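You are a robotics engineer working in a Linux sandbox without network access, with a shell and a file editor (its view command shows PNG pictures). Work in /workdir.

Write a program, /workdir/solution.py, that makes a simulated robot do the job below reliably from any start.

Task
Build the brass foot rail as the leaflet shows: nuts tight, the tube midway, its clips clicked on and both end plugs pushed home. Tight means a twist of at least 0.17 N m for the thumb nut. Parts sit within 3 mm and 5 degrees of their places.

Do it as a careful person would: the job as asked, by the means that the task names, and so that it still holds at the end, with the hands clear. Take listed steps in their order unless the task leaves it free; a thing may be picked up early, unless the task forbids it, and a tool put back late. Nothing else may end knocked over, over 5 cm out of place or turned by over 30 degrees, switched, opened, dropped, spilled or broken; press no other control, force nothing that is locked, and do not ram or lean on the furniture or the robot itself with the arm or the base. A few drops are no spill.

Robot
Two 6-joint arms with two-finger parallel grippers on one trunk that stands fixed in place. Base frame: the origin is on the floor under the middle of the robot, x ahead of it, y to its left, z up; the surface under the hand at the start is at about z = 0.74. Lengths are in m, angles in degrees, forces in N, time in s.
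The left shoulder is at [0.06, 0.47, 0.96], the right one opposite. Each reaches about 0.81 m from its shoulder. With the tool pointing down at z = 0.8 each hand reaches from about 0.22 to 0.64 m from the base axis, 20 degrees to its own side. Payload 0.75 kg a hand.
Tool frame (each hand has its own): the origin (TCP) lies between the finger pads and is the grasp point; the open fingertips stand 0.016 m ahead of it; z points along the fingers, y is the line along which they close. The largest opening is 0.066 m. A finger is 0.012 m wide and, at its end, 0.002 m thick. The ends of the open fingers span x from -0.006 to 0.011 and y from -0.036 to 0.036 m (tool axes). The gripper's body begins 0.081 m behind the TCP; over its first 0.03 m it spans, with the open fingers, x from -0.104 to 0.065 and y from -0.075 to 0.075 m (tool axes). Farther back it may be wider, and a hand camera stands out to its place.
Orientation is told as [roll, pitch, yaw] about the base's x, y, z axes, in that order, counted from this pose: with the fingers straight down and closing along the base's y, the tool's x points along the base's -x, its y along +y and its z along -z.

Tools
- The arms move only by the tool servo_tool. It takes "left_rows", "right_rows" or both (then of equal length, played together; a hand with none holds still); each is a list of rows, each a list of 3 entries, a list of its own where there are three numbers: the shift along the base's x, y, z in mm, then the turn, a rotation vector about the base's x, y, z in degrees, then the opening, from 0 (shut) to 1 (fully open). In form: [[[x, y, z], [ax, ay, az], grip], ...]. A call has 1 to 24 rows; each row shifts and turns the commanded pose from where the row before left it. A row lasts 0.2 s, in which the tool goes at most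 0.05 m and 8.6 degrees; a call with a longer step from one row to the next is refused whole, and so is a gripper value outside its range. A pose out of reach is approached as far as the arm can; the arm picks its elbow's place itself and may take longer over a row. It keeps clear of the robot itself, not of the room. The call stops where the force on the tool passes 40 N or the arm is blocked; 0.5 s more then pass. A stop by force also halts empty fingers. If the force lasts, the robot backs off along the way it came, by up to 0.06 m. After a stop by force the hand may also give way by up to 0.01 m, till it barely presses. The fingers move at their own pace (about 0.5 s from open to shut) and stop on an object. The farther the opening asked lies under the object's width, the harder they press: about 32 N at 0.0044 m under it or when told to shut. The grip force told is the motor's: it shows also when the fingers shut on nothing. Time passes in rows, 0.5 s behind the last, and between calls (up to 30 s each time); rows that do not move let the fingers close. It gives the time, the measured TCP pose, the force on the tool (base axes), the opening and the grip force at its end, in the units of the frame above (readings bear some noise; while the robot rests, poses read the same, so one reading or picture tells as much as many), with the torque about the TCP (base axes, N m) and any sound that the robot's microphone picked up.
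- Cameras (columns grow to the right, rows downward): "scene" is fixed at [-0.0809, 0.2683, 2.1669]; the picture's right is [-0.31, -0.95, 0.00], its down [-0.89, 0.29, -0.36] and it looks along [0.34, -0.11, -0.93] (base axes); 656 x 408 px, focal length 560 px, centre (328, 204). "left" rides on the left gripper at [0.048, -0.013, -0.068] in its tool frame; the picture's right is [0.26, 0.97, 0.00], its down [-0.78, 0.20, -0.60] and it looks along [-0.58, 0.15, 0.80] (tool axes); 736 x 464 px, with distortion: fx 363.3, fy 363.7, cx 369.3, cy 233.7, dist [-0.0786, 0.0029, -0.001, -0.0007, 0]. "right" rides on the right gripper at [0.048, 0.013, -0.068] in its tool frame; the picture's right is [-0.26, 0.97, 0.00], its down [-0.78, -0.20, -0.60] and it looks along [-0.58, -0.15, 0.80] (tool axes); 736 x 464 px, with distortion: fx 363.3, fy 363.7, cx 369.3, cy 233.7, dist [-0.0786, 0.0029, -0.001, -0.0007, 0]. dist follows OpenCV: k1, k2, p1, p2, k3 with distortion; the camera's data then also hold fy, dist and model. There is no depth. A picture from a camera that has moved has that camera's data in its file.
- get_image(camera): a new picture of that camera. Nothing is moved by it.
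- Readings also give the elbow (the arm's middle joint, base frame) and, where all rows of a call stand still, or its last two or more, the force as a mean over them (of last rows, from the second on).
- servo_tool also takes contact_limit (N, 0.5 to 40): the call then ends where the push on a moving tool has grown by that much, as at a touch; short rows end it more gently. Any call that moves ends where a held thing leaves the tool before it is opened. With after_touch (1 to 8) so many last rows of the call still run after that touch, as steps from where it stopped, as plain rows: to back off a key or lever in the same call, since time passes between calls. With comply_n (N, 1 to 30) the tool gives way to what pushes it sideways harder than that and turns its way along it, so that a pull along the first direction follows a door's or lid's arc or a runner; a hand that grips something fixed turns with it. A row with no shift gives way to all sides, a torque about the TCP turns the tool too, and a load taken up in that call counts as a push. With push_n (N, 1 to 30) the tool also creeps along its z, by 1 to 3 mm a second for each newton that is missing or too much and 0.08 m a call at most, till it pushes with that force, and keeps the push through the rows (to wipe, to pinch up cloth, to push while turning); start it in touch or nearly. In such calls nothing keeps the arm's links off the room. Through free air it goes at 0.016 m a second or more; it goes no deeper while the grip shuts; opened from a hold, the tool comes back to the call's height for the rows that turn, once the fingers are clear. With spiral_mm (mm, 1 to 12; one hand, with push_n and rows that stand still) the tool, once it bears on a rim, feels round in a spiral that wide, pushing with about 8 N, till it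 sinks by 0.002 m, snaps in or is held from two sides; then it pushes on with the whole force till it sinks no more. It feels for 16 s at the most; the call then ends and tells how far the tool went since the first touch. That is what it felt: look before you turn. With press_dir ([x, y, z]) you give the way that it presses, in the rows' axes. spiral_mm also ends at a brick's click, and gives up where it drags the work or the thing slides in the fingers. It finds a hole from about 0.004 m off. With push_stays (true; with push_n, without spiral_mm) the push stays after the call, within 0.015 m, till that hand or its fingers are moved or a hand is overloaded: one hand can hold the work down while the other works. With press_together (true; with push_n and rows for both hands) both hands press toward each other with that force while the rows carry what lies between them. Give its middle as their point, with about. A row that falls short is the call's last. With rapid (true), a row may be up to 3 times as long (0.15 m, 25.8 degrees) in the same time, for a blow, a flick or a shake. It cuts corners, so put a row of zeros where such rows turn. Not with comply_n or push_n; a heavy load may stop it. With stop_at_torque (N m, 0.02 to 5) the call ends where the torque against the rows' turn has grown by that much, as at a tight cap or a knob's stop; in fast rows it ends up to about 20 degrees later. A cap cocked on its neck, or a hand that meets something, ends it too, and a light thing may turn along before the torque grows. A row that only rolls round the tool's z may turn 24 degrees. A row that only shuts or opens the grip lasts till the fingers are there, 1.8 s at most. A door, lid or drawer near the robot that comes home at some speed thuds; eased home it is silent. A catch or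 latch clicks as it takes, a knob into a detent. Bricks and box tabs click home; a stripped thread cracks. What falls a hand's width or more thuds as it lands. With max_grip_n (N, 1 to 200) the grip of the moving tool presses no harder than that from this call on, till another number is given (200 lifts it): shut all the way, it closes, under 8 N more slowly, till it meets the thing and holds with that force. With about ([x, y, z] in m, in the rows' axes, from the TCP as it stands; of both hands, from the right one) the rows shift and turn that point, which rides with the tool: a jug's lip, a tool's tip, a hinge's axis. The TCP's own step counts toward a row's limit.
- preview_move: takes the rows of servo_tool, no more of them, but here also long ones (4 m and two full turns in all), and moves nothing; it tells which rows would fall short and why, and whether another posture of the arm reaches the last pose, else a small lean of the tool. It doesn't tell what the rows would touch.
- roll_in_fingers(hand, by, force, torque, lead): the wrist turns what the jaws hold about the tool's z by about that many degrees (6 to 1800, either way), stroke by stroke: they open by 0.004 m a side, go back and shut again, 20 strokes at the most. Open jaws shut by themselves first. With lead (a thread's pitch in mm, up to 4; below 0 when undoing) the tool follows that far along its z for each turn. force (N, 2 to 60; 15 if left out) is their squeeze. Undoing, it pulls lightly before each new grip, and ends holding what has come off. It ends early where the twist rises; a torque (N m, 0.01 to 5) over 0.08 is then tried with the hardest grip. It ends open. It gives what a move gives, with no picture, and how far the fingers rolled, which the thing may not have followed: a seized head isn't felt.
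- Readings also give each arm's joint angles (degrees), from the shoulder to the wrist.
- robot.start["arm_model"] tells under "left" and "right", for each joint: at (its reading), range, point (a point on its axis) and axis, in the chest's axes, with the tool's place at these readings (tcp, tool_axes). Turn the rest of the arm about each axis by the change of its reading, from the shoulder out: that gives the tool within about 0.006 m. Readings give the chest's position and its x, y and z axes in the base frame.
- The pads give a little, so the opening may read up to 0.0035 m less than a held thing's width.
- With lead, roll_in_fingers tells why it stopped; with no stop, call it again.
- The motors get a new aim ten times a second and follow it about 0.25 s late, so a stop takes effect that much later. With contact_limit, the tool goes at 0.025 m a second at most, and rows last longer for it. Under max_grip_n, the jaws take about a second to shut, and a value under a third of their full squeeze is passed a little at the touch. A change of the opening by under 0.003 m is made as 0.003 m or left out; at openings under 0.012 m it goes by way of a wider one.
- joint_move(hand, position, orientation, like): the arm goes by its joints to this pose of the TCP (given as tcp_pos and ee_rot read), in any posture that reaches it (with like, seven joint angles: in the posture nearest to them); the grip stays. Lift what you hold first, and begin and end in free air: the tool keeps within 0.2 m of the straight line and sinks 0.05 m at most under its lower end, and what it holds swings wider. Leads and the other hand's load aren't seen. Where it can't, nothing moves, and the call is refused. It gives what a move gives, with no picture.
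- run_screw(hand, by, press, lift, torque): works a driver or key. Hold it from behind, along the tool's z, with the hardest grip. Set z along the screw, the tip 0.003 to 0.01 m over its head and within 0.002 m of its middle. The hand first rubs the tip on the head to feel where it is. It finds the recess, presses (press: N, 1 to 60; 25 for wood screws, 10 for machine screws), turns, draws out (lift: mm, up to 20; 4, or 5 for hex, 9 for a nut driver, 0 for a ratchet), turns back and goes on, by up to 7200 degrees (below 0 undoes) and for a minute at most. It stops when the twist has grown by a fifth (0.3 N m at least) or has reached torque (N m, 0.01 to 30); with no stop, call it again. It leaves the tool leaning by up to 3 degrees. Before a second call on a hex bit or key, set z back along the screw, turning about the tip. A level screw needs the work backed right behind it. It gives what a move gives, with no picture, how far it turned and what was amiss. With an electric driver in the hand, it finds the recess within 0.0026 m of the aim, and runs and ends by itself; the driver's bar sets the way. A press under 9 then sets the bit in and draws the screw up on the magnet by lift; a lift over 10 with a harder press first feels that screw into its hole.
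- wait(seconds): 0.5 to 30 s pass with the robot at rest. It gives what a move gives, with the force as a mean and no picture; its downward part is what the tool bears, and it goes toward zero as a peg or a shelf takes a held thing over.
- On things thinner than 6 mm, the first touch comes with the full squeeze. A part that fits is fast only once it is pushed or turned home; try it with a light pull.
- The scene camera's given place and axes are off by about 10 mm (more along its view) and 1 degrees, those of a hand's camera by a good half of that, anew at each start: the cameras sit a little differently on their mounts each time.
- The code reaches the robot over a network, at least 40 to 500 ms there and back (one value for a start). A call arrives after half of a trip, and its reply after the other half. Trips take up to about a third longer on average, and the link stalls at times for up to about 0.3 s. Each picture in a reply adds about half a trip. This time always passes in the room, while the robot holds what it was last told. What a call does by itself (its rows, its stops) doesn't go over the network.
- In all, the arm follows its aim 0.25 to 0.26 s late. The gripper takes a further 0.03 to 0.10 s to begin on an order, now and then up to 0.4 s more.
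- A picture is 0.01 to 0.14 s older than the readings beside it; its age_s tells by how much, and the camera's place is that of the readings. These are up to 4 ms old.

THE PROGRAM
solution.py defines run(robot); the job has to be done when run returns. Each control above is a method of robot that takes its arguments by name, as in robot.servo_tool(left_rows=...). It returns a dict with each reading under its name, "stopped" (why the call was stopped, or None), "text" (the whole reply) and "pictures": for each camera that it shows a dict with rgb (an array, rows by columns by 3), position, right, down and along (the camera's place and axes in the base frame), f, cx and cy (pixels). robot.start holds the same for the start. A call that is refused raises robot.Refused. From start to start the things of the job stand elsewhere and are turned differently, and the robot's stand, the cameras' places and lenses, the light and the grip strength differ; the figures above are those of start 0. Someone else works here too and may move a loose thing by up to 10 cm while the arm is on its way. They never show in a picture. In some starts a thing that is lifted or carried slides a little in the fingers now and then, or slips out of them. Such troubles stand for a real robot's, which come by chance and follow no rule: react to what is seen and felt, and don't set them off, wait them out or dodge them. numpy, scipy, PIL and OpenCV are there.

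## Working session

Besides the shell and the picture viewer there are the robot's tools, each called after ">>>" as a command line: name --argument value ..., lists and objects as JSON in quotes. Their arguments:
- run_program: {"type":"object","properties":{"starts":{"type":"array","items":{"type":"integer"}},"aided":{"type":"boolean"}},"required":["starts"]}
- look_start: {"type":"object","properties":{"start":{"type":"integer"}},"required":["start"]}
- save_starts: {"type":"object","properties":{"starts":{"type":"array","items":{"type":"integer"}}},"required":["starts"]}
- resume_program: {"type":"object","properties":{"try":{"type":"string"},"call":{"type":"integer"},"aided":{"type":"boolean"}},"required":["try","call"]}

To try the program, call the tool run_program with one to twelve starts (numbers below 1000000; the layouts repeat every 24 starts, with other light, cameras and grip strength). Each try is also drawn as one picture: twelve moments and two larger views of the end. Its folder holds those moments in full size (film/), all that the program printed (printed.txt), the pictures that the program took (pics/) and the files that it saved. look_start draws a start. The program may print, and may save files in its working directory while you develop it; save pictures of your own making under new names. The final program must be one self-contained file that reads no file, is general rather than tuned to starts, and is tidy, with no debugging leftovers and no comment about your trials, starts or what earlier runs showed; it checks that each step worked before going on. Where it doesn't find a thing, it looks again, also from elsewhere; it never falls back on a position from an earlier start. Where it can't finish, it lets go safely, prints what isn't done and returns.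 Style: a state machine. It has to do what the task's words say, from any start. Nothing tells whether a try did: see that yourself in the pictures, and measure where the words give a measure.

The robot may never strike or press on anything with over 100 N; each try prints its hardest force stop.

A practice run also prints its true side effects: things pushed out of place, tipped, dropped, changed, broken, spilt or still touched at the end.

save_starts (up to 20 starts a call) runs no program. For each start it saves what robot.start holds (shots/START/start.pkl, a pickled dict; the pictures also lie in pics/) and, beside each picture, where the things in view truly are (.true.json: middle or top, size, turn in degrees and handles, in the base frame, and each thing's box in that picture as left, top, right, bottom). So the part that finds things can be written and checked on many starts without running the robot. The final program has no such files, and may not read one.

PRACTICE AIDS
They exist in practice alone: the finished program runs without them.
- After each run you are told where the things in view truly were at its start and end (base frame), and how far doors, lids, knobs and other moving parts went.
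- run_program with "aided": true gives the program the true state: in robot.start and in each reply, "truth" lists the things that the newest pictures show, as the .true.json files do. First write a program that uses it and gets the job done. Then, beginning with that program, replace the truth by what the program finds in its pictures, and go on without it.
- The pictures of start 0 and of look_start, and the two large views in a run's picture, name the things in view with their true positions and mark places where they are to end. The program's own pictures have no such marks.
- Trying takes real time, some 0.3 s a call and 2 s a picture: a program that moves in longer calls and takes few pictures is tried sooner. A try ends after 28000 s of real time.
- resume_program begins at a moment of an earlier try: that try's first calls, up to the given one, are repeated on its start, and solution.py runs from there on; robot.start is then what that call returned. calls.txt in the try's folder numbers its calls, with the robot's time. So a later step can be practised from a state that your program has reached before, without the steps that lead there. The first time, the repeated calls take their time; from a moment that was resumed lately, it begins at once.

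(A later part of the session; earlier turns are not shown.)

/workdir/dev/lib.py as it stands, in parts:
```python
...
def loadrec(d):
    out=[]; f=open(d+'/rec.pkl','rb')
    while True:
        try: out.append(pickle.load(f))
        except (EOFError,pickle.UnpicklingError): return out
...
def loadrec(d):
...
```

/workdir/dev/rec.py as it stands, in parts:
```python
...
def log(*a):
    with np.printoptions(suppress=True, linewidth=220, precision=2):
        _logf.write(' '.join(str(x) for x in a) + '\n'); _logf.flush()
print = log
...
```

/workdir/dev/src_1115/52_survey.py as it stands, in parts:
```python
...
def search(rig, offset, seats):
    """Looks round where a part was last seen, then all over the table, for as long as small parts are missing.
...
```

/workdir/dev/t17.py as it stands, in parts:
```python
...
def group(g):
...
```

```bash
cd /workdir; grep -B60 -m1 "no bracket can" runs/036_start6/log.txt | grep -v "option\|^search" | cut -c1-190 | tail -22; grep -A60 -m1 "no bracket can" runs/036_start6/log.txt | grep  "new bracket\|^==\|gone" | cut -c1-190 | head -8; echo; grep -B10 -A3 -m1 "fingers missed" runs/036_start17/log.txt | cut -c1-190; echo;  grep -B9 "plug is not in its place" runs/036_start1/log.txt | cut -c1-190 | head -42
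```

```text
leg bracket [ 0.53 -0.26  0.74] right 0 24 3.3 [0.31 0.03 0.74]
  approach bracket right 0.72 [ 0.05 -0.25  0.02 -0.    0.   -0.06]
  at [-0.07  0.5   1.23  0.16 -0.2   0.21]
  width 0.0238 [-0.48  0.24  1.33  0.14 -0.1   0.21]
    trial 0.15 0.72 [ 0.66 -0.02 -0.25 -0.14  0.13  0.25]
    trial 1.5 0.72 [ 0.69 -0.01 -0.3  -0.13  0.14  0.26]
  hold bracket 0.72 [ 0.66 -0.02 -0.25 -0.14  0.13  0.25] width 0.0238
  STOP stopped in row 10 (right hand): the held thing left the tool; the commanded pose is now the measured one
fetch: the bracket slipped out of the fingers
== recover bracket3 call 181 clock 351 cpu 56 n 176
== find_parts bracket3 call 181 clock 351 cpu 56 n 176
  gone nut [ 0.48 -0.18  0.74] 0.19 0.53061837
  new nut 1 0.63 [ 485.36 -186.54  746.02] [-0.  0.  1.] [([0.478, -0.192, 0.746], 165.0, 0, [0.74, 0.752])]
  gone nut [ 0.49 -0.19  0.74] 0.0 0.0
  new nut 1 0.55 [554.08 -56.6  795.52] [0.09 0.99 0.09] []
  new nut 1 0.51 [ 561.21 -148.37  796.03] [0.36 0.93 0.05] []
  new nut 1 0.67 [ 485.08 -187.76  746.02] [-0. -0.  1.] [([0.478, -0.192, 0.746], 165.0, 0, [0.74, 0.752])]
  gone nut [ 0.49 -0.19  0.74] 0.0 0.0
  new nut 1 0.57 [269.62 422.53 752.55] [ 0.01 -0.97  0.25] []
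== clear bracket3 call 262 clock 501 cpu 78 n 176
== fetch bracket3 call 262 clock 501 cpu 80 n 176
fetch: no bracket can be picked up
== recover bracket3 call 262 clock 501 cpu 80 n 176
== find_parts bracket3 call 262 clock 501 cpu 80 n 176
  gone nut [ 0.49 -0.19  0.74] 0.33 0.6573975
  new bracket 1 0.56 [ 516.41 -183.93  766.09] [ 0.32 -0.94  0.14] [([0.503, -0.178, 0.789], 28.0, 79, [0.733, 0.845])]
  gone nut [ 0.49 -0.19  0.74] 0.0 0.0
  new bracket 3 0.57 [ 510.14 -172.74  789.74] [ 0.39 -0.9   0.19] [([0.503, -0.178, 0.789], 28.0, 79, [0.733, 0.845])]
== clear bracket3 call 282 clock 552 cpu 90 n 176
== fetch bracket3 call 282 clock 552 cpu 92 n 176

  new plug 1 0.65 [ 737.42 -177.63  762.49] [-0. -0.  1.] [([0.727, -0.176, 0.762], 83.0, 0, [0.74, 0.785])]
  new clip 1 0.55 [441.93 453.94 757.15] [-0.  0.  1.] [([0.432, 0.456, 0.757], -84.0, 0, [0.74, 0.774])]
  new bracket 1 0.74 [ 327.52 -223.03  766.  ] [0. 0. 1.] [([0.318, -0.221, 0.766], 22.0, 0, [0.74, 0.792])]
  new bracket 1 0.72 [ 480.09 -231.86  766.01] [-0. -0.  1.] [([0.47, -0.229, 0.766], 68.0, 0, [0.74, 0.792])]
== find_parts  call 24 clock 42 cpu 8 n 158
== clear  call 24 clock 42 cpu 8 n 158
clearing Leg nut [0.6  0.18 0.74] left 3.3
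  approach nut left 0.7 [ 0.34  1.31 -0.   -0.   -0.    0.  ]
  at [-0.42 -0.84  1.11 -0.01  0.1  -0.53]
  width 0.0 [-0.14 -0.74  1.12 -0.04  0.01 -0.43]
clear: the fingers missed the nut
== recover  call 33 clock 63 cpu 11 n 158
== find_parts  call 33 clock 63 cpu 11 n 158
search ['nut']

  entered [ 2.52 21.41  1.29 -0.38 -0.05  0.32]
    trial 0.15 0.52 [ 0.02 -0.01  0.02  0.02  0.05  0.03]
    trial 1.5 0.51 [ 0.03 -0.03  0.03  0.08  0.08  0.11]
  hold plug 0.52 [ 0.02 -0.01  0.02  0.02  0.05  0.03] width 0.0362
  miss [-1.1  -2.52 22.06] 0.4782529004029303 want 18.7
  home [ 5.48 11.74  1.07 -0.31 -0.07  0.88]
  check plug [('board', 0.49), ('block', 0.6), ('bracket', 0.58), ('tube', 0.2), ('nut', 0.57), ('nut', 0.68), ('clip', 0.44), ('plug', 0.19)] [0. 0. 7.] 0.0
  check plug [('board', 0.65), ('block', 0.6), ('bracket', 0.68), ('tube', 0.32), ('nut', 0.0), ('nut', 0.8), ('clip', 0.54), ('plug', 0.06)] [0. 0. 7.] 0.0
  check plug [('board', 0.82), ('block', 0.65), ('bracket', 0.8), ('tube', 0.42), ('nut', 0.67), ('nut', 0.71), ('clip', 0.72), ('plug', 0.0)] [0. 0. 7.] 0.0
insert: the plug is not in its place
--
  entered [-0.55 18.02 -0.02 -0.2   0.15 -0.06]
    trial 0.15 0.5 [ 0.04  0.01 -0.05  0.01 -0.04 -0.02]
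    trial 1.5 0.51 [-0.01  0.02 -0.12  0.04 -0.19 -0.09]
  hold plug 0.5 [ 0.04  0.01 -0.05  0.01 -0.04 -0.02] width 0.0367
  miss [-0.16  0.66 18.17] 0.2791521295979166 want 18.7
  home [-0.5   6.84  0.09 -0.09  0.12 -0.09]
  check plug [('board', 0.44), ('block', 0.6), ('bracket', 0.68), ('tube', 0.13), ('nut', 0.0), ('nut', 0.78), ('clip', 0.53), ('plug', 0.19)] [-0.  0.  7.] 0.0
  check plug [('board', 0.67), ('block', 0.62), ('bracket', 0.68), ('tube', 0.32), ('nut', 0.0), ('nut', 0.85), ('clip', 0.51), ('plug', 0.06)] [0. 0. 7.] 0.0
  check plug [('board', 0.8), ('block', 0.66), ('bracket', 0.8), ('tube', 0.42), ('nut', 0.8), ('nut', 0.67), ('clip', 0.74), ('plug', 0.0)] [-0.  0.  7.] 0.0
insert: the plug is not in its place
--
  entered [ 0.5  19.05  0.16  0.1  -0.14 -0.06]
    trial 0.15 0.41 [ 0.13  0.03 -0.12  0.02  0.01  0.02]
    trial 1.5 0.46 [ 1.13 -0.4  -1.31  0.36  1.18 -0.13]
  hold plug 0.41 [ 0.13  0.03 -0.12  0.02  0.01  0.02] width 0.0365
  miss [-0.47 -0.19 19.53] 0.14089802418715408 want 18.7
  home [ 0.03  8.64  0.08  0.16 -0.19  0.17]
  check plug [('board', 0.51), ('block', 0.46), ('bracket', 0.0), ('tube', 0.2), ('nut', 0.0), ('nut', 0.0), ('clip', 0.0), ('plug', 0.21)] [0. 0. 7.] 0.0
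  check plug [('board', 0.69), ('block', 0.6), ('bracket', 0.67), ('tube', 0.33), ('nut', 0.0), ('nut', 0.86), ('clip', 0.55), ('plug', 0.07)] [-0. -0.  7.] 0.0
  check plug [('board', 0.8), ('block', 0.6), ('bracket', 0.8), ('tube', 0.51), ('nut', 0.7), ('nut', 0.7), ('clip', 0.76), ('plug', 0.0)] [-0. -0.  7.] 0.0
insert: the plug is not in its place
```

```bash
cd /workdir; awk '/^== fetch plug11/{f=1} f' runs/036_start1/log.txt | grep -v "trial\|option\|^search" | cut -c1-200 | sed "s/('board.*('tube'/('tube'/; s/('nut', [0-9.]*), //g" | awk 'NR>8' | head -96
```

```text
HEARD thud
  STOP the held thing left the tool
insert: the plug slipped out of the fingers
== recover plug11 call 475 clock 938 cpu 105 n 170
== find_parts plug11 call 475 clock 938 cpu 105 n 170
  new plug 1 0.58 [ 505.89 -390.55  759.8 ] [ 0.09  0.19 -0.98] [([0.512, -0.383, 0.762], -59.0, 158, [0.732, 0.792])]
  new plug 3 0.65 [ 508.89 -388.87  762.11] [ 0.23  0.29 -0.93] [([0.513, -0.384, 0.762], -59.0, 158, [0.731, 0.792])]
== clear plug11 call 488 clock 967 cpu 110 n 170
== fetch plug11 call 488 clock 967 cpu 111 n 170
leg plug [ 0.69 -0.43  0.74] right -24 38 1.0 None
  approach plug right 0.69 [ 0.15 -0.3  -0.01 -0.   -0.01 -0.  ]
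  at [ 0.03  0.38  0.69 -0.05 -0.23  0.02]
  width 0.0367 [ 0.63 -0.8   0.47 -0.05 -0.04 -0.07]
  hold plug 0.58 [-0.06 -0.03  0.13  0.02 -0.71 -0.01] width 0.0367
== insert plug11 call 495 clock 985 cpu 112 n 170
  hold plug 0.52 [ 0.06  0.01 -0.09  0.01  0.19 -0.01] width 0.0367
  hold plug 0.53 [ 0.03 -0.04 -0.06  0.05  0.03 -0.03] width 0.0367
  settled [ -0.35 -29.72  -0.01   0.03   0.19  -0.47]
  entered [ -0.57 -19.75   0.89   0.22   0.03  -0.23]
  hold plug 0.54 [ 0.05  0.03  0.   -0.01  0.03  0.01] width 0.0367
  miss [ 0.44  0.36 19.92] 0.2847442747613118 want 18.7
  home [-0.02 -7.83  0.6   0.16  0.07 -0.11]
  check plug [('tube', 0.51), ('block', 0.7), ('nut', 0.0)] [-0.91  0.05  8.53] 0.6085499093599868
== fetch plug12 call 509 clock 1011 cpu 114 n 170
leg plug [ 0.5  -0.4   0.78] right 165 38 8.0 [ 0.51 -0.45  0.79]
  approach plug right 0.7 [ 1.24 -0.93  0.02  0.22 -0.09  4.1 ]
  at [ 0.74 -1.02  0.28 -0.09 -0.15 -0.19]
  width 0.0362 [ 0.43 -0.45  0.1  -0.28  0.1  -0.22]
  hold plug 0.53 [ 0.15  0.14  0.29  0.32 -0.91 -0.17] width 0.0362
  hold plug 0.61 [-0.02 -0.02  0.    0.14 -0.   -0.02] width 0.0362
DROP plug after 0.159 at [ 0.01 -0.31  0.03] None
  STOP the held thing left the tool
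fetch: the arm was stopped (the held thing left the tool)
== recover plug12 call 526 clock 1045 cpu 117 n 170
  hold plug 0.63 [ 2.89  0.17  8.34  0.35 -0.49 -0.31] width 0.0365
  put down [-1.13  0.36  0.5  -0.08  0.32  0.59]
== find_parts plug12 call 534 clock 1060 cpu 120 n 170
  new plug 1 0.56 [ 518.12 -478.12  758.68] [-0.17 -0.17 -0.97] [([0.519, -0.472, 0.762], -115.0, 158, [0.731, 0.793])]
  new plug 3 0.63 [ 514.75 -477.51  763.27] [-0.33 -0.12 -0.94] [([0.519, -0.472, 0.762], -115.0, 158, [0.731, 0.793])]
== clear plug12 call 544 clock 1083 cpu 123 n 170
== fetch plug12 call 544 clock 1083 cpu 123 n 170
leg plug [ 0.52 -0.47  0.78] right 120 38 6.5 [ 0.5  -0.48  0.76]
  approach plug right 0.67 [ 0.26  0.61 -0.59 -0.1   0.15 -3.07]
  at [ 0.4  -2.3   1.08 -0.   -0.14 -0.29]
  width 0.0365 [-0.01 -1.02 -0.23 -0.24 -0.08 -0.03]
  hold plug 0.44 [-0.15  0.26  0.13  0.06  0.46 -0.16] width 0.0365
  hold plug 0.59 [-0.06  0.28  0.34  0.33  0.61 -0.43] width 0.0365
  put down [-0.18  0.58  0.74 -0.1  -0.3   0.33]
== find_parts plug12 call 561 clock 1122 cpu 128 n 170
  new plug 1 0.79 [ 477.71 -468.75  755.73] [-0.87  0.47  0.14] [([0.482, -0.463, 0.758], -77.0, 82, [0.734, 0.783])]
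  new plug 3 0.67 [ 477.78 -468.63  757.41] [-0.87  0.46  0.16] [([0.482, -0.463, 0.758], -77.0, 82, [0.734, 0.783])]
== clear plug12 call 570 clock 1142 cpu 130 n 170
== fetch plug12 call 570 clock 1142 cpu 131 n 170
leg plug [ 0.5  -0.48  0.75] right 33 38 4.6 [ 0.25 -0.06  0.74]
  approach plug right 0.82 [-0.03  0.46  0.28  0.12 -0.31  1.06]
  at [-0.91 -0.13 -0.31  0.08 -0.06  0.01]
  width 0.0365 [-1.12 -1.02 -0.48  0.02  0.05 -0.16]
  hold plug 0.64 [-0.12  0.02 -0.06  0.04  0.01  0.03] width 0.0365
  hold plug 0.63 [ 0.07 -0.02 -0.07  0.03 -0.11  0.05] width 0.0365
  put down [ 0.74 -3.43 -0.11 -0.69 -0.22  0.5 ]
== fetch plug12 call 586 clock 1178 cpu 133 n 170
leg plug [ 0.25 -0.06  0.74] left 0 38 0.5 None
  approach plug left 0.76 [-0.06 -0.43 -0.01 -0.   -0.   -0.  ]
  at [ 0.34 -0.28  1.41  0.14  0.19 -0.27]
  width 0.0362 [ 0.56  0.02  0.91  0.13 -0.02 -0.16]
  hold plug 0.56 [ 0.53  0.23  0.12  0.03 -0.13 -0.03] width 0.0362
== insert plug12 call 594 clock 1196 cpu 134 n 170
  hold plug 0.43 [ 0.23 -0.04 -0.03  0.09  0.12 -0.  ] width 0.0362
  hold plug 0.46 [ 0.07 -0.01 -0.03  0.03  0.08  0.05] width 0.0362
  settled [ 0.17 29.65  0.43 -0.19  0.26  0.13]
  entered [ 2.52 21.41  1.29 -0.38 -0.05  0.32]
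  hold plug 0.52 [ 0.02 -0.01  0.02  0.02  0.05  0.03] width 0.0362
  miss [-1.1  -2.52 22.06] 0.4782529004029303 want 18.7
  home [ 5.48 11.74  1.07 -0.31 -0.07  0.88]
  check plug [('tube', 0.2), ('clip', 0.44), ('plug', 0.19)] [0. 0. 7.] 0.0
  check plug [('tube', 0.32), ('clip', 0.54), ('plug', 0.06)] [0. 0. 7.] 0.0
  check plug [('tube', 0.42), ('clip', 0.72), ('plug', 0.0)] [0. 0. 7.] 0.0
insert: the plug is not in its place
== recover plug12 call 613 clock 1233 cpu 138 n 170
== find_parts plug12 call 613 clock 1233 cpu 138 n 170
  new plug 1 0.78 [523.28 157.04 755.99] [0.3  0.94 0.14] [([0.523, 0.161, 0.758], 130.0, 82, [0.733, 0.784])]
  new plug 3 0.63 [522.51 156.64 757.08] [0.3  0.94 0.15] [([0.523, 0.161, 0.758], 130.0, 82, [0.733, 0.784])]
== clear plug12 call 630 clock 1275 cpu 143 n 170
== fetch plug12 call 630 clock 1275 cpu 143 n 170
leg plug [0.52 0.14 0.75] left 33 38 1.8 None
  approach plug left 0.64 [-0.86 -0.88  0.52  0.05  0.31 -1.42]
  at [ 0.46  0.08  1.56 -0.12 -0.14 -0.29]
  width 0.0367 [ 2.44 -0.06  2.55 -0.21 -0.71 -0.2 ]
  hold plug 0.54 [ 0.02 -0.01 -0.54  0.13  0.03  0.09] width 0.0367
== insert plug12 call 642 clock 1298 cpu 144 n 170
  hold plug 0.45 [-0.23 -0.01  0.05  0.11 -0.31  0.06] width 0.0367
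  hold plug 0.49 [-0.06 -0.02 -0.05  0.05 -0.13  0.03] width 0.0367
  settled [ 2.18 28.15  2.74 -0.96  0.66  0.77]
  entered [ 1.91 15.8   5.07 -1.34  0.52  0.8 ]
  hold plug 0.5 [-0.07 -0.02 -0.04  0.04 -0.13  0.03] width 0.0367
  miss [-5.26 -1.62 16.11] 1.768971996791831 want 18.7
```

```bash
cd /workdir; cat src/30_model.py; cat dev/replay.py; cat dev/ep.py | head -40
```

```text
# ---------------------------------------------------------------- the estimate of where everything is

class Frame:
    """A pose, relative to its parent, whose error is a part of the model's state."""

    is_loose = False

    def __init__(self, model, size=6, shape=None):
        self.model, self.shape = model, shape
        self.index = model.grow(size)
        self.basis = np.eye(6, size)
        self.parent, self.base = None, np.eye(4)

    def put(self, base, spread, parent=None):
        """Starts the estimate anew; spread is in mm and degrees, in the parent's axes."""
        self.base, self.parent = base, parent
        self.model.x[self.index] = 0
        self.model.P[self.index] = 0
        self.model.P[:, self.index] = 0
        self.loosen(spread)

    def loosen(self, spread):
        i = self.index[:6]
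        self.model.P[i, i] += (np.asarray(spread, float) * np.repeat([MM, DEG], 3)) ** 2

    def loosen_along(self, shift):
        self.model.P[np.ix_(self.index[:3], self.index[:3])] += np.outer(shift, shift) * MM ** 2

    @property
    def local(self):
        return moved(self.base, self.basis @ self.model.x[self.index])

    @property
    def T(self):
        return self.local if self.parent is None else self.parent.T @ self.local

    @property
    def p(self):
        return self.T[:3, 3]

    def slopes(self, points, directions):
        """How far points riding on this frame go along the directions, per unit of state."""
        J = np.zeros((len(points), len(self.model.x)))
        frame = self
        while frame is not None:
            R = np.eye(3) if frame.parent is None else frame.parent.T[:3, :3]
            J[:, frame.index] += np.c_[directions @ R, np.cross(points - frame.p, directions) @ R] @ frame.basis
            frame = frame.parent
        return J


class Outline:
    """The edge points of one body that a picture should show."""

    def __init__(self, picture, body, others, spacing):
        shape, T = body.shape, body.T
        self.picture, self.body = picture, body
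        to_camera = inv(picture.camera.T) @ T
        eye = inv(to_camera)[:3, 3]
        view = unit(eye - shape.points)
        a, b = (shape.side_a * view).sum(1), (shape.side_b * view).sum(1)
        rim = (a > 0) != (b > 0)
        k = np.flatnonzero((rim | (shape.sharp & (np.minimum(a, b) > 0.08))) & shape.exact)
        local = carry(to_camera, shape.points[k])
        pixels = picture.project(local)
        keep = picture.inside(pixels, 4) & (local[:, 2] > 0.02)
        k, local, pixels = k[keep], local[keep], pixels[keep]
        outward = unit(shape.side_a[k] + shape.side_b[k])
        ahead = picture.project(local + shape.tangents[k] @ to_camera[:3, :3].T * 1e-4) - pixels
        normal = unit(ahead[:, ::-1] * [1, -1])
        aside = picture.project(local + outward @ to_camera[:3, :3].T * 1e-4) - pixels
        normal *= np.where((normal * aside).sum(1) < 0, -1, 1)[:, None]
        cell = np.c_[pixels // spacing, np.arctan2(normal[:, 1], normal[:, 0]) // 0.8, rim[k]]
        first = np.unique(cell, axis=0, return_index=True)[1]
        first = first[np.linalg.norm(ahead[first], axis=1) * local[first, 2] > 0.25e-4 * picture.focal[0]]
        k, self.pixels, self.normal = k[first], pixels[first], normal[first]
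        self.k, self.points, self.rim = k, shape.points[k], rim[k]
        self.inner, self.outer = shape.point_stuff[k], np.full(len(k), ANY)
        if len(k):
            self.drop_hidden(carry(T, self.points + outward[first] * 2e-4), others)
        self.weight = np.where(self.rim, 1.0, 0.5)

    def drop_hidden(self, probes, others):
        picture = self.picture
        camera = picture.camera.T
        eye = camera[:3, 3]
        far = np.linalg.norm(probes - eye, axis=1)
        rays = np.r_[unit(probes - eye), picture.rays(self.pixels + 3 * self.normal) @ camera[:3, :3].T,
                     picture.rays(self.pixels - 2 * self.normal) @ camera[:3, :3].T]
        depth, stuff, who = (part.reshape(3, -1) for part in cast(others, eye, rays))
        foreign = who[1:] != id(self.body)
        keep = (depth[0] > far - 1e-4) & ~(foreign & (depth[1:] < far - 0.02)).any(0)
        self.outer = np.where(self.rim | (depth[1] < far + 0.01), stuff[1], ANY)
        if self.body.shape.material == BLACK:
            self.outer[self.outer != BLACK] = NOT_BLACK
        self.inner = np.where(depth[2] < far + 0.01, stuff[2], ANY)
        for name in ("k", "points", "pixels", "normal", "rim", "inner", "outer"):
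            setattr(self, name, getattr(self, name)[keep])

    def suits(self, k, shifts, pace):
        """How well the edges at points k and the colours on both their sides agree, for each set of pixel shifts."""
        picture, normal = self.picture, self.normal[k]
        pixels = self.pixels[k].astype(np.float32) + shifts
        off = (max(2.2, 0.7 * pace) * normal).astype(np.float32)
        direction = np.round(np.arctan2(normal[:, 1], normal[:, 0]) * 8 / np.pi).astype(int) % 8
        fit = 2 * picture.share(direction, pixels, picture.edge_maps(pace))
        for own, other, at in ((self.inner[k], self.outer[k], pixels - off), (self.outer[k], self.inner[k], pixels + off)):
            fit = fit + picture.share(own, at) * (own != ANY) - 0.5 * picture.share(other, at) * (other != ANY) * (other != own)
        return (fit * picture.inside(pixels)).mean(1)

    def found(self):
        """The share of the edges that were found. A loose part may have slid along its edges, so it needs them all round."""
        seen, due = ((self.normal.T * weight) @ self.normal for weight in (self.trust, self.weight))
        weakest = np.linalg.eigvals(np.linalg.solve(due + np.eye(2), seen + 0.4 * np.eye(2))).real.min()
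        return float(min(self.trust.sum() / self.weight.sum(), 1.5 * weakest if self.body.is_loose else 1.0))

    def now(self):
        """The pixels at the present estimate."""
        return self.picture.project(carry(inv(self.picture.camera.T) @ self.body.T, self.points))

    def slopes(self, normal):
        camera = self.picture.camera
        T = camera.T
        points = carry(self.body.T, self.points)
        local = carry(inv(T), points)
        pixels = self.picture.project(local)
        gradient = np.stack([((self.picture.project(local + e * 1e-5) - pixels) * normal).sum(1)
                             for e in np.eye(3)], 1) @ T[:3, :3].T * 1e5
        return self.body.slopes(points, gradient) - camera.slopes(points, gradient)


def cast(bodies, eye, rays):
    """Distance to and material of what each ray meets first: a body or the table's plane."""
    depth = np.where(rays[:, 2] < -1e-3, (TABLE_Z - 3e-4 - eye[2]) / np.minimum(rays[:, 2], -1e-3), 9.0)
    stuff = np.where(on_table(eye + rays * depth[:, None]), TABLE, ANY)
    who = np.full(len(rays), -1)
    for body in bodies:
        T = body.T
        d, s = body.shape.cast(carry(inv(T), eye), rays @ T[:3, :3])
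        stuff = np.where(d < depth, s, stuff)
        who = np.where(d < depth, id(body), who)
        depth = np.minimum(d, depth)
    return depth, stuff, who


def on_table(points):
    return (points[..., 0] > 0.2) & (points[..., 0] < 0.82) & (np.abs(points[..., 1]) < 0.63)


class Model:
    """A Kalman filter over the poses of hands, cameras and parts, updated by picture edges."""

    def __init__(self):
        self.x, self.P, self.spare = np.zeros(0), np.zeros((0, 0)), []

    def grow(self, size):
        if size == 6 and self.spare:
            return self.spare.pop()
        self.x, self.P = np.pad(self.x, (0, size)), np.pad(self.P, (0, size))
        return np.arange(len(self.x) - size, len(self.x))

    def solve(self, start, J, residual, weight):
        """One Gauss-Newton step from the present state, with the prior at start."""
        A = (J * weight[:, None]).T @ J
        b = J.T @ (weight * (residual + J @ (self.x - start)))
        self.x = start + np.linalg.solve(np.eye(len(b)) + self.P @ A, self.P @ b)
        return A

    def slide(self, outline, start):
        """Moves the estimate to where a shifted, turned and scaled outline suits the colours best."""
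        k = np.flatnonzero(outline.rim | (outline.inner != outline.outer))
        if len(k) < 12:
            return None
        J = [outline.slopes(np.tile(e, (len(outline.points), 1))) for e in np.eye(2)]
        middle = outline.pixels.mean(0)
        arm = outline.pixels - middle
        size = np.sqrt((arm ** 2).sum(1).mean())
        modes = [(1 + 0 * arm[:, 0], 0 * arm[:, 0]), (0 * arm[:, 0], 1 + 0 * arm[:, 0]),
                 (-arm[:, 1] / size, arm[:, 0] / size), (arm[:, 0] / size, arm[:, 1] / size)]
        rows = np.array([(a @ J[0] + b @ J[1]) / len(arm) for a, b in modes])
        sigma = np.sqrt(np.einsum("ij,jk,ik->i", rows, self.P, rows))
        if sigma.max() < 2:
            return None
        k = k[np.linspace(0, len(k) - 1, min(len(k), 90)).astype(int)]
        field = np.array(modes, np.float32).transpose(0, 2, 1)
        best, reach = np.zeros((1, 4)), np.minimum(3 * sigma, [90, 90, 0.3 * size, 0.2 * size])
        pace = float(np.clip(reach[:2].max() / 10, 1.5, max(size / 5, 1.5)))
        while True:
            counts = np.minimum(reach / pace + 0.3, [22, 22, 2, 1] if reach[:2].max() > 3 * pace else 2).astype(int)
            steps = pace * np.array(list(itertools.product(*[range(-n, n + 1) for n in counts])))
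            grid = (best[:, None] + steps).reshape(-1, 4)
            score = np.concatenate([outline.suits(k, np.tensordot(part, field[:, k], 1), pace)
                                    for part in np.array_split(grid.astype(np.float32), 1 + len(grid) // 2000)])
            score -= 0.015 * ((grid / np.maximum(sigma, 1)) ** 2).sum(1)
            if pace <= 1.5:
                return outline, outline.pixels + np.tensordot(grid[score.argmax()], field, 1)
            best = []
            while len(best) < 3 and score.max() > -9:
                best.append(grid[score.argmax()])
                score[np.abs(grid - best[-1])[:, :2].max(1) < 1.5 * pace] = -9
            best, reach, pace = np.array(best), np.minimum(3 * sigma, pace), max(pace / 2.5, 1.5)

    def follow(self, start, aims):
        for _ in range(3):
            J, residual, weight = [], [], []
            for outline, aim in aims:
                for axis, e in enumerate(np.eye(2)):
                    J.append(outline.slopes(np.tile(e, (len(aim), 1))))
                    residual.append((aim - outline.now())[:, axis])
                    weight.append(np.full(len(aim), 1.0 / len(aim)))
            self.solve(start, np.vstack(J), np.concatenate(residual), np.concatenate(weight))

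    def fit(self, views, bodies, search=True):
        """Updates the state by the edges of (picture, body) pairs; gives each pair's share of edges found."""
        start = self.x.copy()
        aims = []
        for picture, body in views if search else ():
            aim = self.slide(Outline(picture, body, bodies, 5), start)
            if aim:
                aims.append(aim)
                self.follow(start, aims)
        A, found = 0, []
        for reach, sigmas in ((12, (5, 4, 3, 2.5)), (6, (2.5, 2, 1.5, 1.2)), (3.5, (1.0, 0.8, 0.7, 0.7))):
            outlines = [Outline(picture, body, bodies, 4) for picture, body in views]
            used = [o for o in outlines if len(o.points) >= 6]
            if not used:
                return [0.0] * len(views)
            for o in used:
                o.offsets, o.merits = o.picture.edges_across(o, reach)
                o.J = o.slopes(o.normal)
            for sigma in sigmas:
                residual, weight = [], []
                for o in used:
                    miss = o.offsets - ((o.now() - o.pixels) * o.normal).sum(1)[:, None]
                    like = o.merits ** 2 * np.exp(-0.5 * (miss / sigma) ** 2)
                    total = like.sum(1)
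                    residual.append((like * miss).sum(1) / (total + 1e-9))
                    o.trust = total / (total + 0.15) * o.weight
                    weight.append(o.trust / max(sigma, 1.0) ** 2 * min(1.0, 100 / o.weight.sum()))
                A = self.solve(start, np.vstack([o.J for o in used]), np.concatenate(residual), np.concatenate(weight))
            found = [o.found() if o in used else 0.0 for o in outlines]
        P = np.linalg.solve(np.eye(len(self.x)) + self.P @ A, self.P)
        self.P = (P + P.T) / 2
        return found

# replay.py RUNDIR [exp.py ...]: runs the current src + experiment on the recorded replies; MEAS list gets (call, picture, outlines, found)
import sys,os,glob,pickle
os.makedirs('/tmp/rp',exist_ok=True)
exec(open('/workdir/dev/lib.py').read())
def log(*a):
    if VERB: print(*a)
VERB=True
class End(Exception): pass
class Replay:
    class Refused(Exception): pass
    def __init__(s,d):
        s.R=[e for e in loadrec(d) if e[0]!='note']; s.n=0; s.i=0; s.truth=None; s.start=s.fix(s.R[0][2])
    def fix(s,r):
        r=dict(r); s.truth=r.get('truth',s.truth)
        if 'pictures' in r: r['pictures']={c:withrgb(p) if p['file'] else p for c,p in r['pictures'].items()}
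        return r
    def __getattr__(s,n):
        def f(**a):
            s.n+=1; s.i+=1
            if s.i>=len(s.R) or s.R[s.i][0]!=n: raise End(f'{s.i} {n}')
            if 'refused' in s.R[s.i][2]: raise s.Refused(s.R[s.i][2]['refused'])
            return s.fix(s.R[s.i][2])
        return f
    def note(s,**a): pass
MEAS=[]
def replay(d,files,hook=None,state=None):
    g=globals()
    exec(open('/workdir/dev/aided.py').read(),g)
    if state:
        import zlib,base64; g['STATE']=base64.b85encode(zlib.compress(open(state,'rb').read()))
    for f in files: exec(compile(open(f).read(),f,'exec'),g)
    g['save_state']=lambda rig,name:None
    rb=Replay(os.path.abspath(d)); old=Rig.measure
    def measure(self,picture,bodies,*a,**k):
        if hook: hook(self,rb,picture,bodies,'before')
        f=old(self,picture,bodies,*a,**k)
        if hook: hook(self,rb,picture,bodies,f)
        return f
    Rig.measure=measure
    try: run(rb)
    except (End,Trouble) as e: print('end',repr(e))
    Rig.measure=old
# ep.py: replays run dirs with their own solution.py and stores each see_hold call (state before, picture, refs, truth) -> /tmp/ep/<run>.pkl
import sys,os,glob,pickle,io,zlib
d=os.path.abspath(sys.argv[1]); os.makedirs('/tmp/ep',exist_ok=True); os.makedirs('/tmp/rp',exist_ok=True)
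L={}; exec(open('/workdir/dev/lib.py').read(),L)
src=open(d+'/solution.py').read(); src=src[:src.index('# ---- dev recorder')]
G={'__name__':'sol'}; os.chdir('/tmp/rp'); exec(compile(src,'sol','exec'),G); G['log']=lambda *a:None; G['print']=G['log']
class End(Exception): pass
class Rec:
    class Refused(Exception): pass
    def __init__(s):
        s.R=[e for e in L['loadrec'](d) if e[0]!='note']; s.n=0; s.truth=None; s.start=s.fix(s.R[0][2])
    def fix(s,r):
        r=dict(r); s.truth=r.get('truth',s.truth)
        if 'pictures' in r: r['pictures']={c:L['withrgb'](p) if p['file'] else p for c,p in r['pictures'].items()}
        return r
    def __getattr__(s,n):
        def f(**a):
            if s.n>=s.stop: raise End(f'{s.n} {n}')
            if s.R[s.n+1][0]!=n and n!='get_image': return s.fix([e for e in s.R[:s.n+1] if 'left_tcp_pos' in e[2] and e[0]!='get_image'][-1][2])
            while s.R[s.n+1][0]!=n:
                s.n+=1
                if s.n>=s.stop: raise End(f'{s.n} {n}')
                if 'refused' not in s.R[s.n][2]: s.rig.take(s.R[s.n][2])
            s.n+=1
            if 'refused' in s.R[s.n][2]: raise s.Refused(s.R[s.n][2]['refused'])
            return s.fix(s.R[s.n][2])
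        return f
    def note(s,**a): pass
G['Rec']=Rec; G['save_state']=lambda *a:None
rb=Rec(); out=[]
def dump(obj,rig):
    keep=rig.reply; rig.reply={k:v for k,v in keep.items() if k not in('pictures','truth')}
    b=io.BytesIO(); G['_P'](b).dump(obj); rig.reply=keep; return zlib.compress(b.getvalue())
def wrap(name):
    old=G[name]
    def new(rig,picture,*a):
        arm=picture.camera.parent
        blob=dump((rig,arm,a),rig); r=old(rig,picture,*a)
        out.append(dict(what=name,call=rb.n,blob=blob,held=None if arm.held is None else (id(arm.held),arm.held.kind),result=r if name!='observe' else None))
        return r
```

```bash
cd /workdir; cat dev/pic.py; python3 - <<'E'
exec(open('/workdir/dev/lib.py').read())
R=[e for e in loadrec('runs/036_start1') if e[0]!='note']
for i in range(594,660):
    n,a,r=R[i]
    if n=='get_image': print(i,a['camera'],[(t['name'][:5],t['centre']) for t in r.get('truth',()) if t['name'] in('brass tube','end plug')])
E
```

```text
# pic.py rundir call [call...]: pictures taken at or just before those calls
exec(open('/workdir/dev/lib.py').read())
d=sys.argv[1]; R=[e for e in loadrec(d) if e[0]!='note']; ims=[]; sc=float([a for a in sys.argv if a[0]=='x'][0][1:]) if any(a[0]=='x' for a in sys.argv) else .7
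import re
m=re.search(r'call (\d+)',open(d+'/log.txt').read()); off=int(m.group(1))
for c in [int(a) for a in sys.argv[2:] if a[0]!='x']:
    k=max(i for i,e in enumerate(R) if i+off<=c and e[0]=='get_image'); cam,p=list(R[k][2]['pictures'].items())[0]
    im=cv2.resize(cv2.rotate(cv2.imread(p['file']),cv2.ROTATE_180),(int(736*sc),int(464*sc)),interpolation=cv2.INTER_AREA); cv2.putText(im,f'{k+off} {cam}',(5,15),0,.5,(0,0,255)); ims.append(im)
grid(ims,min(len(ims),int(1600/736/sc)))
594 left [('brass', [0.509, -0.137, 0.833]), ('end p', [0.51, -0.356, 0.832]), ('end p', [0.251, -0.061, 0.807])]
597 left [('brass', [0.509, -0.137, 0.833]), ('end p', [0.51, -0.356, 0.832]), ('end p', [0.512, 0.127, 0.838])]
599 left [('brass', [0.509, -0.137, 0.833]), ('end p', [0.51, -0.356, 0.832]), ('end p', [0.51, 0.11, 0.837])]
605 left [('brass', [0.51, -0.142, 0.832]), ('end p', [0.51, -0.361, 0.832]), ('end p', [0.512, 0.1, 0.833])]
609 left [('brass', [0.51, -0.153, 0.832]), ('end p', [0.51, -0.371, 0.832]), ('end p', [0.523, 0.161, 0.758])]
611 left [('brass', [0.51, -0.153, 0.832]), ('end p', [0.51, -0.371, 0.832]), ('end p', [0.523, 0.161, 0.758])]
613 left [('brass', [0.51, -0.153, 0.832]), ('end p', [0.51, -0.371, 0.832]), ('end p', [0.523, 0.161, 0.758])]
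617 left [('brass', [0.51, -0.153, 0.832]), ('end p', [0.51, -0.371, 0.832]), ('end p', [0.523, 0.161, 0.758])]
619 left [('brass', [0.51, -0.153, 0.832]), ('end p', [0.51, -0.371, 0.832]), ('end p', [0.523, 0.161, 0.758])]
622 left [('brass', [0.51, -0.153, 0.832]), ('end p', [0.51, -0.371, 0.832]), ('end p', [0.523, 0.161, 0.758])]
624 left [('brass', [0.51, -0.153, 0.832]), ('end p', [0.51, -0.371, 0.832]), ('end p', [0.523, 0.161, 0.758])]
626 right [('brass', [0.51, -0.153, 0.832]), ('end p', [0.51, -0.371, 0.832]), ('end p', [0.523, 0.161, 0.758])]
628 left [('brass', [0.51, -0.153, 0.832]), ('end p', [0.51, -0.371, 0.832]), ('end p', [0.523, 0.161, 0.758])]
630 left [('brass', [0.51, -0.153, 0.832]), ('end p', [0.51, -0.371, 0.832]), ('end p', [0.523, 0.161, 0.758])]
633 left [('brass', [0.51, -0.153, 0.832]), ('end p', [0.51, -0.371, 0.832]), ('end p', [0.523, 0.161, 0.758])]
642 left [('brass', [0.51, -0.153, 0.832]), ('end p', [0.51, -0.371, 0.832]), ('end p', [0.526, 0.156, 0.809])]
644 left [('brass', [0.51, -0.153, 0.832]), ('end p', [0.51, -0.371, 0.832]), ('end p', [0.512, 0.126, 0.84])]
646 left [('brass', [0.51, -0.153, 0.832]), ('end p', [0.51, -0.371, 0.832]), ('end p', [0.508, 0.107, 0.838])]
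658 left [('brass', [0.51, -0.153, 0.832]), ('end p', [0.51, -0.371, 0.832]), ('end p', [0.511, 0.093, 0.837])]
```

```bash
cd /workdir; python3 dev/pic.py runs/036_start1 599 605 609 646 x.75
```

```text
(no output)
```

View /workdir/v/a.png

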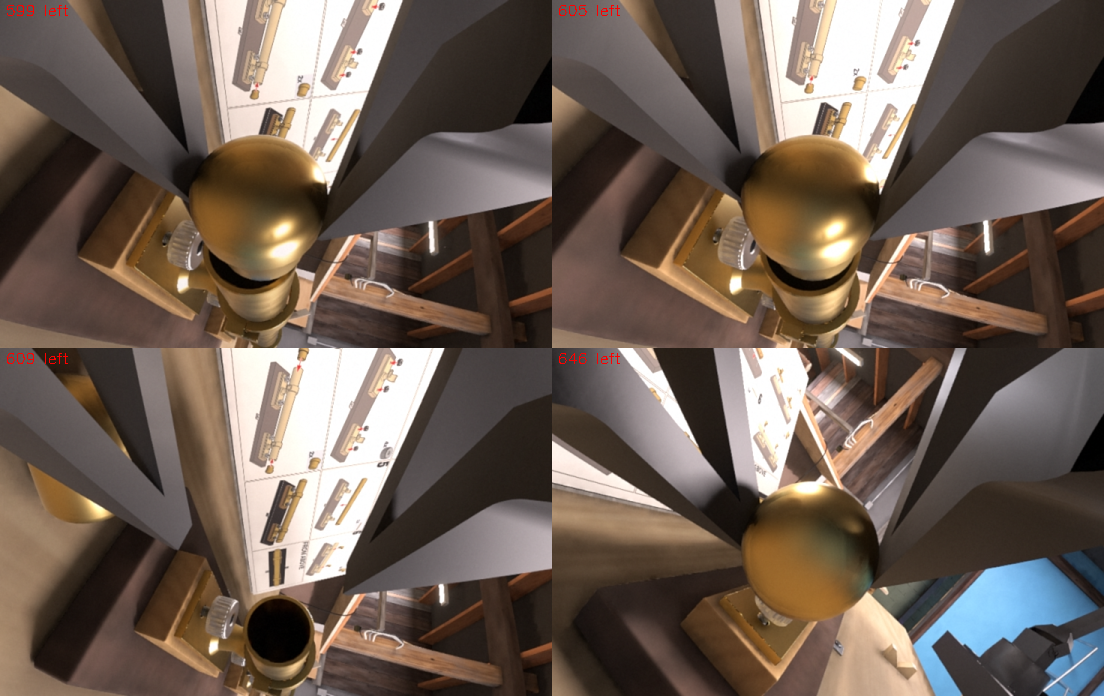

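```bash
cd /workdir; cat > dev/t52.py <<'E'
import glob,re,sys,numpy as np
np.set_printoptions(suppress=True,precision=1,linewidth=200)
for d in sorted(sum([glob.glob(f'runs/{r}_start*') for r in sys.argv[1:]],[])):
    st=''; out=''
    for l in open(d+'/log.txt'):
        if l.startswith('=='): st=l.split()[1]+' '+(l.split()[2] if len(l.split())>2 else '')
        if l.startswith('leg plug'): lean=l.split(']')[1].split()[:2]
        if st.startswith('insert plug'):
            v=lambda:np.array(re.search(r'\[([^\[\]]*)\] [^\[]*$' if 'check' in l else r'\[(.*?)\]',l).group(1).split(),float)
            if l.startswith('  miss'): m=v(); out+=f' {lean[0][0]}{lean[1]} m{np.hypot(*m[:2]):.1f}/{m[2]:.0f}'
            if l.startswith('  home'): m=v(); out+=f' h{np.hypot(m[0],m[2]):.1f}/{abs(m[1]):.0f}'
            if l.startswith('  check'): out+=f' c{v()[2]:.0f};'
    if out: print(d[5:],out)
E
python3 dev/t52.py 033 034 036
```

```text
033_start0  r-12 m4.8/24 r-12 m1.2/20 h0.8/7 c8; l0 m0.6/20 h0.5/8 c8;
033_start1  r-24 m0.8/24 r-24 m0.5/19 h1.0/7 c8; l0 m4.4/25 l0 m0.6/20 h0.6/8 c9;
033_start11  r-12 m0.6/18 h0.4/5 c6; l0 m2.3/25 l0 m0.5/20 h0.9/8 c10;
033_start13  r12 m0.4/20 h0.9/8 c9; l-12 m0.5/20 h1.3/7 c8;
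033_start2  r0 m3.6/24 r0 m0.7/19 h0.1/7 c7; l-12 m2.4/25 l-12 m0.3/20 h0.2/8 c8;
033_start5  r0 m1.1/19 r0 m0.5/22 h0.6/8 c8; l0 m0.5/19 h0.1/8 c9;
033_start7  r-12 m0.4/18 h0.7/9 c11; l-12 m0.1/20 h0.7/7 c7;
033_start9  r-12 m0.7/23 r-12 m1.2/18 h0.7/7 c8; l0 m0.4/20 h0.9/8 c10;
034_start10  r-12 m4.9/26 r-12 m0.4/20 h0.9/7 c9; l-12 m0.5/20 h0.6/8 c8;
034_start12  r0 m1.7/20 h1.4/9 c10; l0 m0.5/19 h0.6/6 c8;
034_start14  r-12 m1.3/20 h1.1/8 c10; l0 m0.5/19 h0.5/7 c7;
034_start15  r12 m0.6/21 h0.0/9 c9; l-12 m0.7/23 l-12 m0.5/20 h0.6/9 c9;
034_start16  r0 m0.6/20 h0.5/9 c11; l0 m4.2/25 l0 m0.7/21 h0.9/7 c9;
034_start18  r-12 m0.6/19 h0.7/7 c8; l0 m3.5/25 l0 m0.6/20 h0.5/8 c9;
034_start3  r24 m0.5/20 h0.6/8 c8; l0 m0.6/18 h0.4/7 c8;
034_start4  r-12 m3.0/26 r-12 m0.7/20 h0.7/9 c9; l46 m0.8/20 h0.5/9 c9;
034_start6  r0 m3.4/25 r0 m0.6/21 h0.2/9 c10; l-12 m2.8/26 l-12 m1.0/21 h0.9/8 c7;
034_start8  r12 m10.8/25 r0 m0.5/18 h1.4/6 c7; l-46 m0.2/20 h0.3/7 c8;
036_start1  r-24 m0.6/20 h0.6/8 c9; l0 m2.7/22 h5.6/12 c7; c7; c7; l33 m5.5/16 l33 m0.7/18 h0.5/7 c7; c7; c7; l-60 m0.5/20 h0.1/9 c7; c7; c7; l90 m0.8/20 h0.5/8 c9;
036_start11  r33 m4.0/24 r33 m0.4/18 h0.8/6 c8;
036_start12  r-12 m2.8/25 r-12 m0.5/23 r-12 m0.2/20 h0.1/9 c10; l0 m4.0/23 l0 m0.7/21 h1.0/8 c8;
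036_start17  r0 m4.4/23 r0 m0.5/18 h1.3/8 c9;
036_start20  r-12 m0.5/19 h0.5/9 c10; l0 m0.6/18 h0.2/7 c8;
036_start21  r-12 m0.1/21 h0.6/8 c9; l0 m0.5/20 h0.5/8 c9;
036_start22  r12 m0.7/21 h1.0/7 c7; l0 m4.3/24 l0 m0.6/21 h0.7/8 c10;
036_start23  r0 m0.5/20 h1.3/7 c7; l120 m1.2/19 h0.7/8 c9;
036_start6  r12 m0.5/19 h0.3/7 c7; l-12 m0.4/19 h1.4/8 c8;
036_start9  r12 m0.6/19 h0.9/6 c7; l0 m0.5/19 h0.3/7 c8;
```

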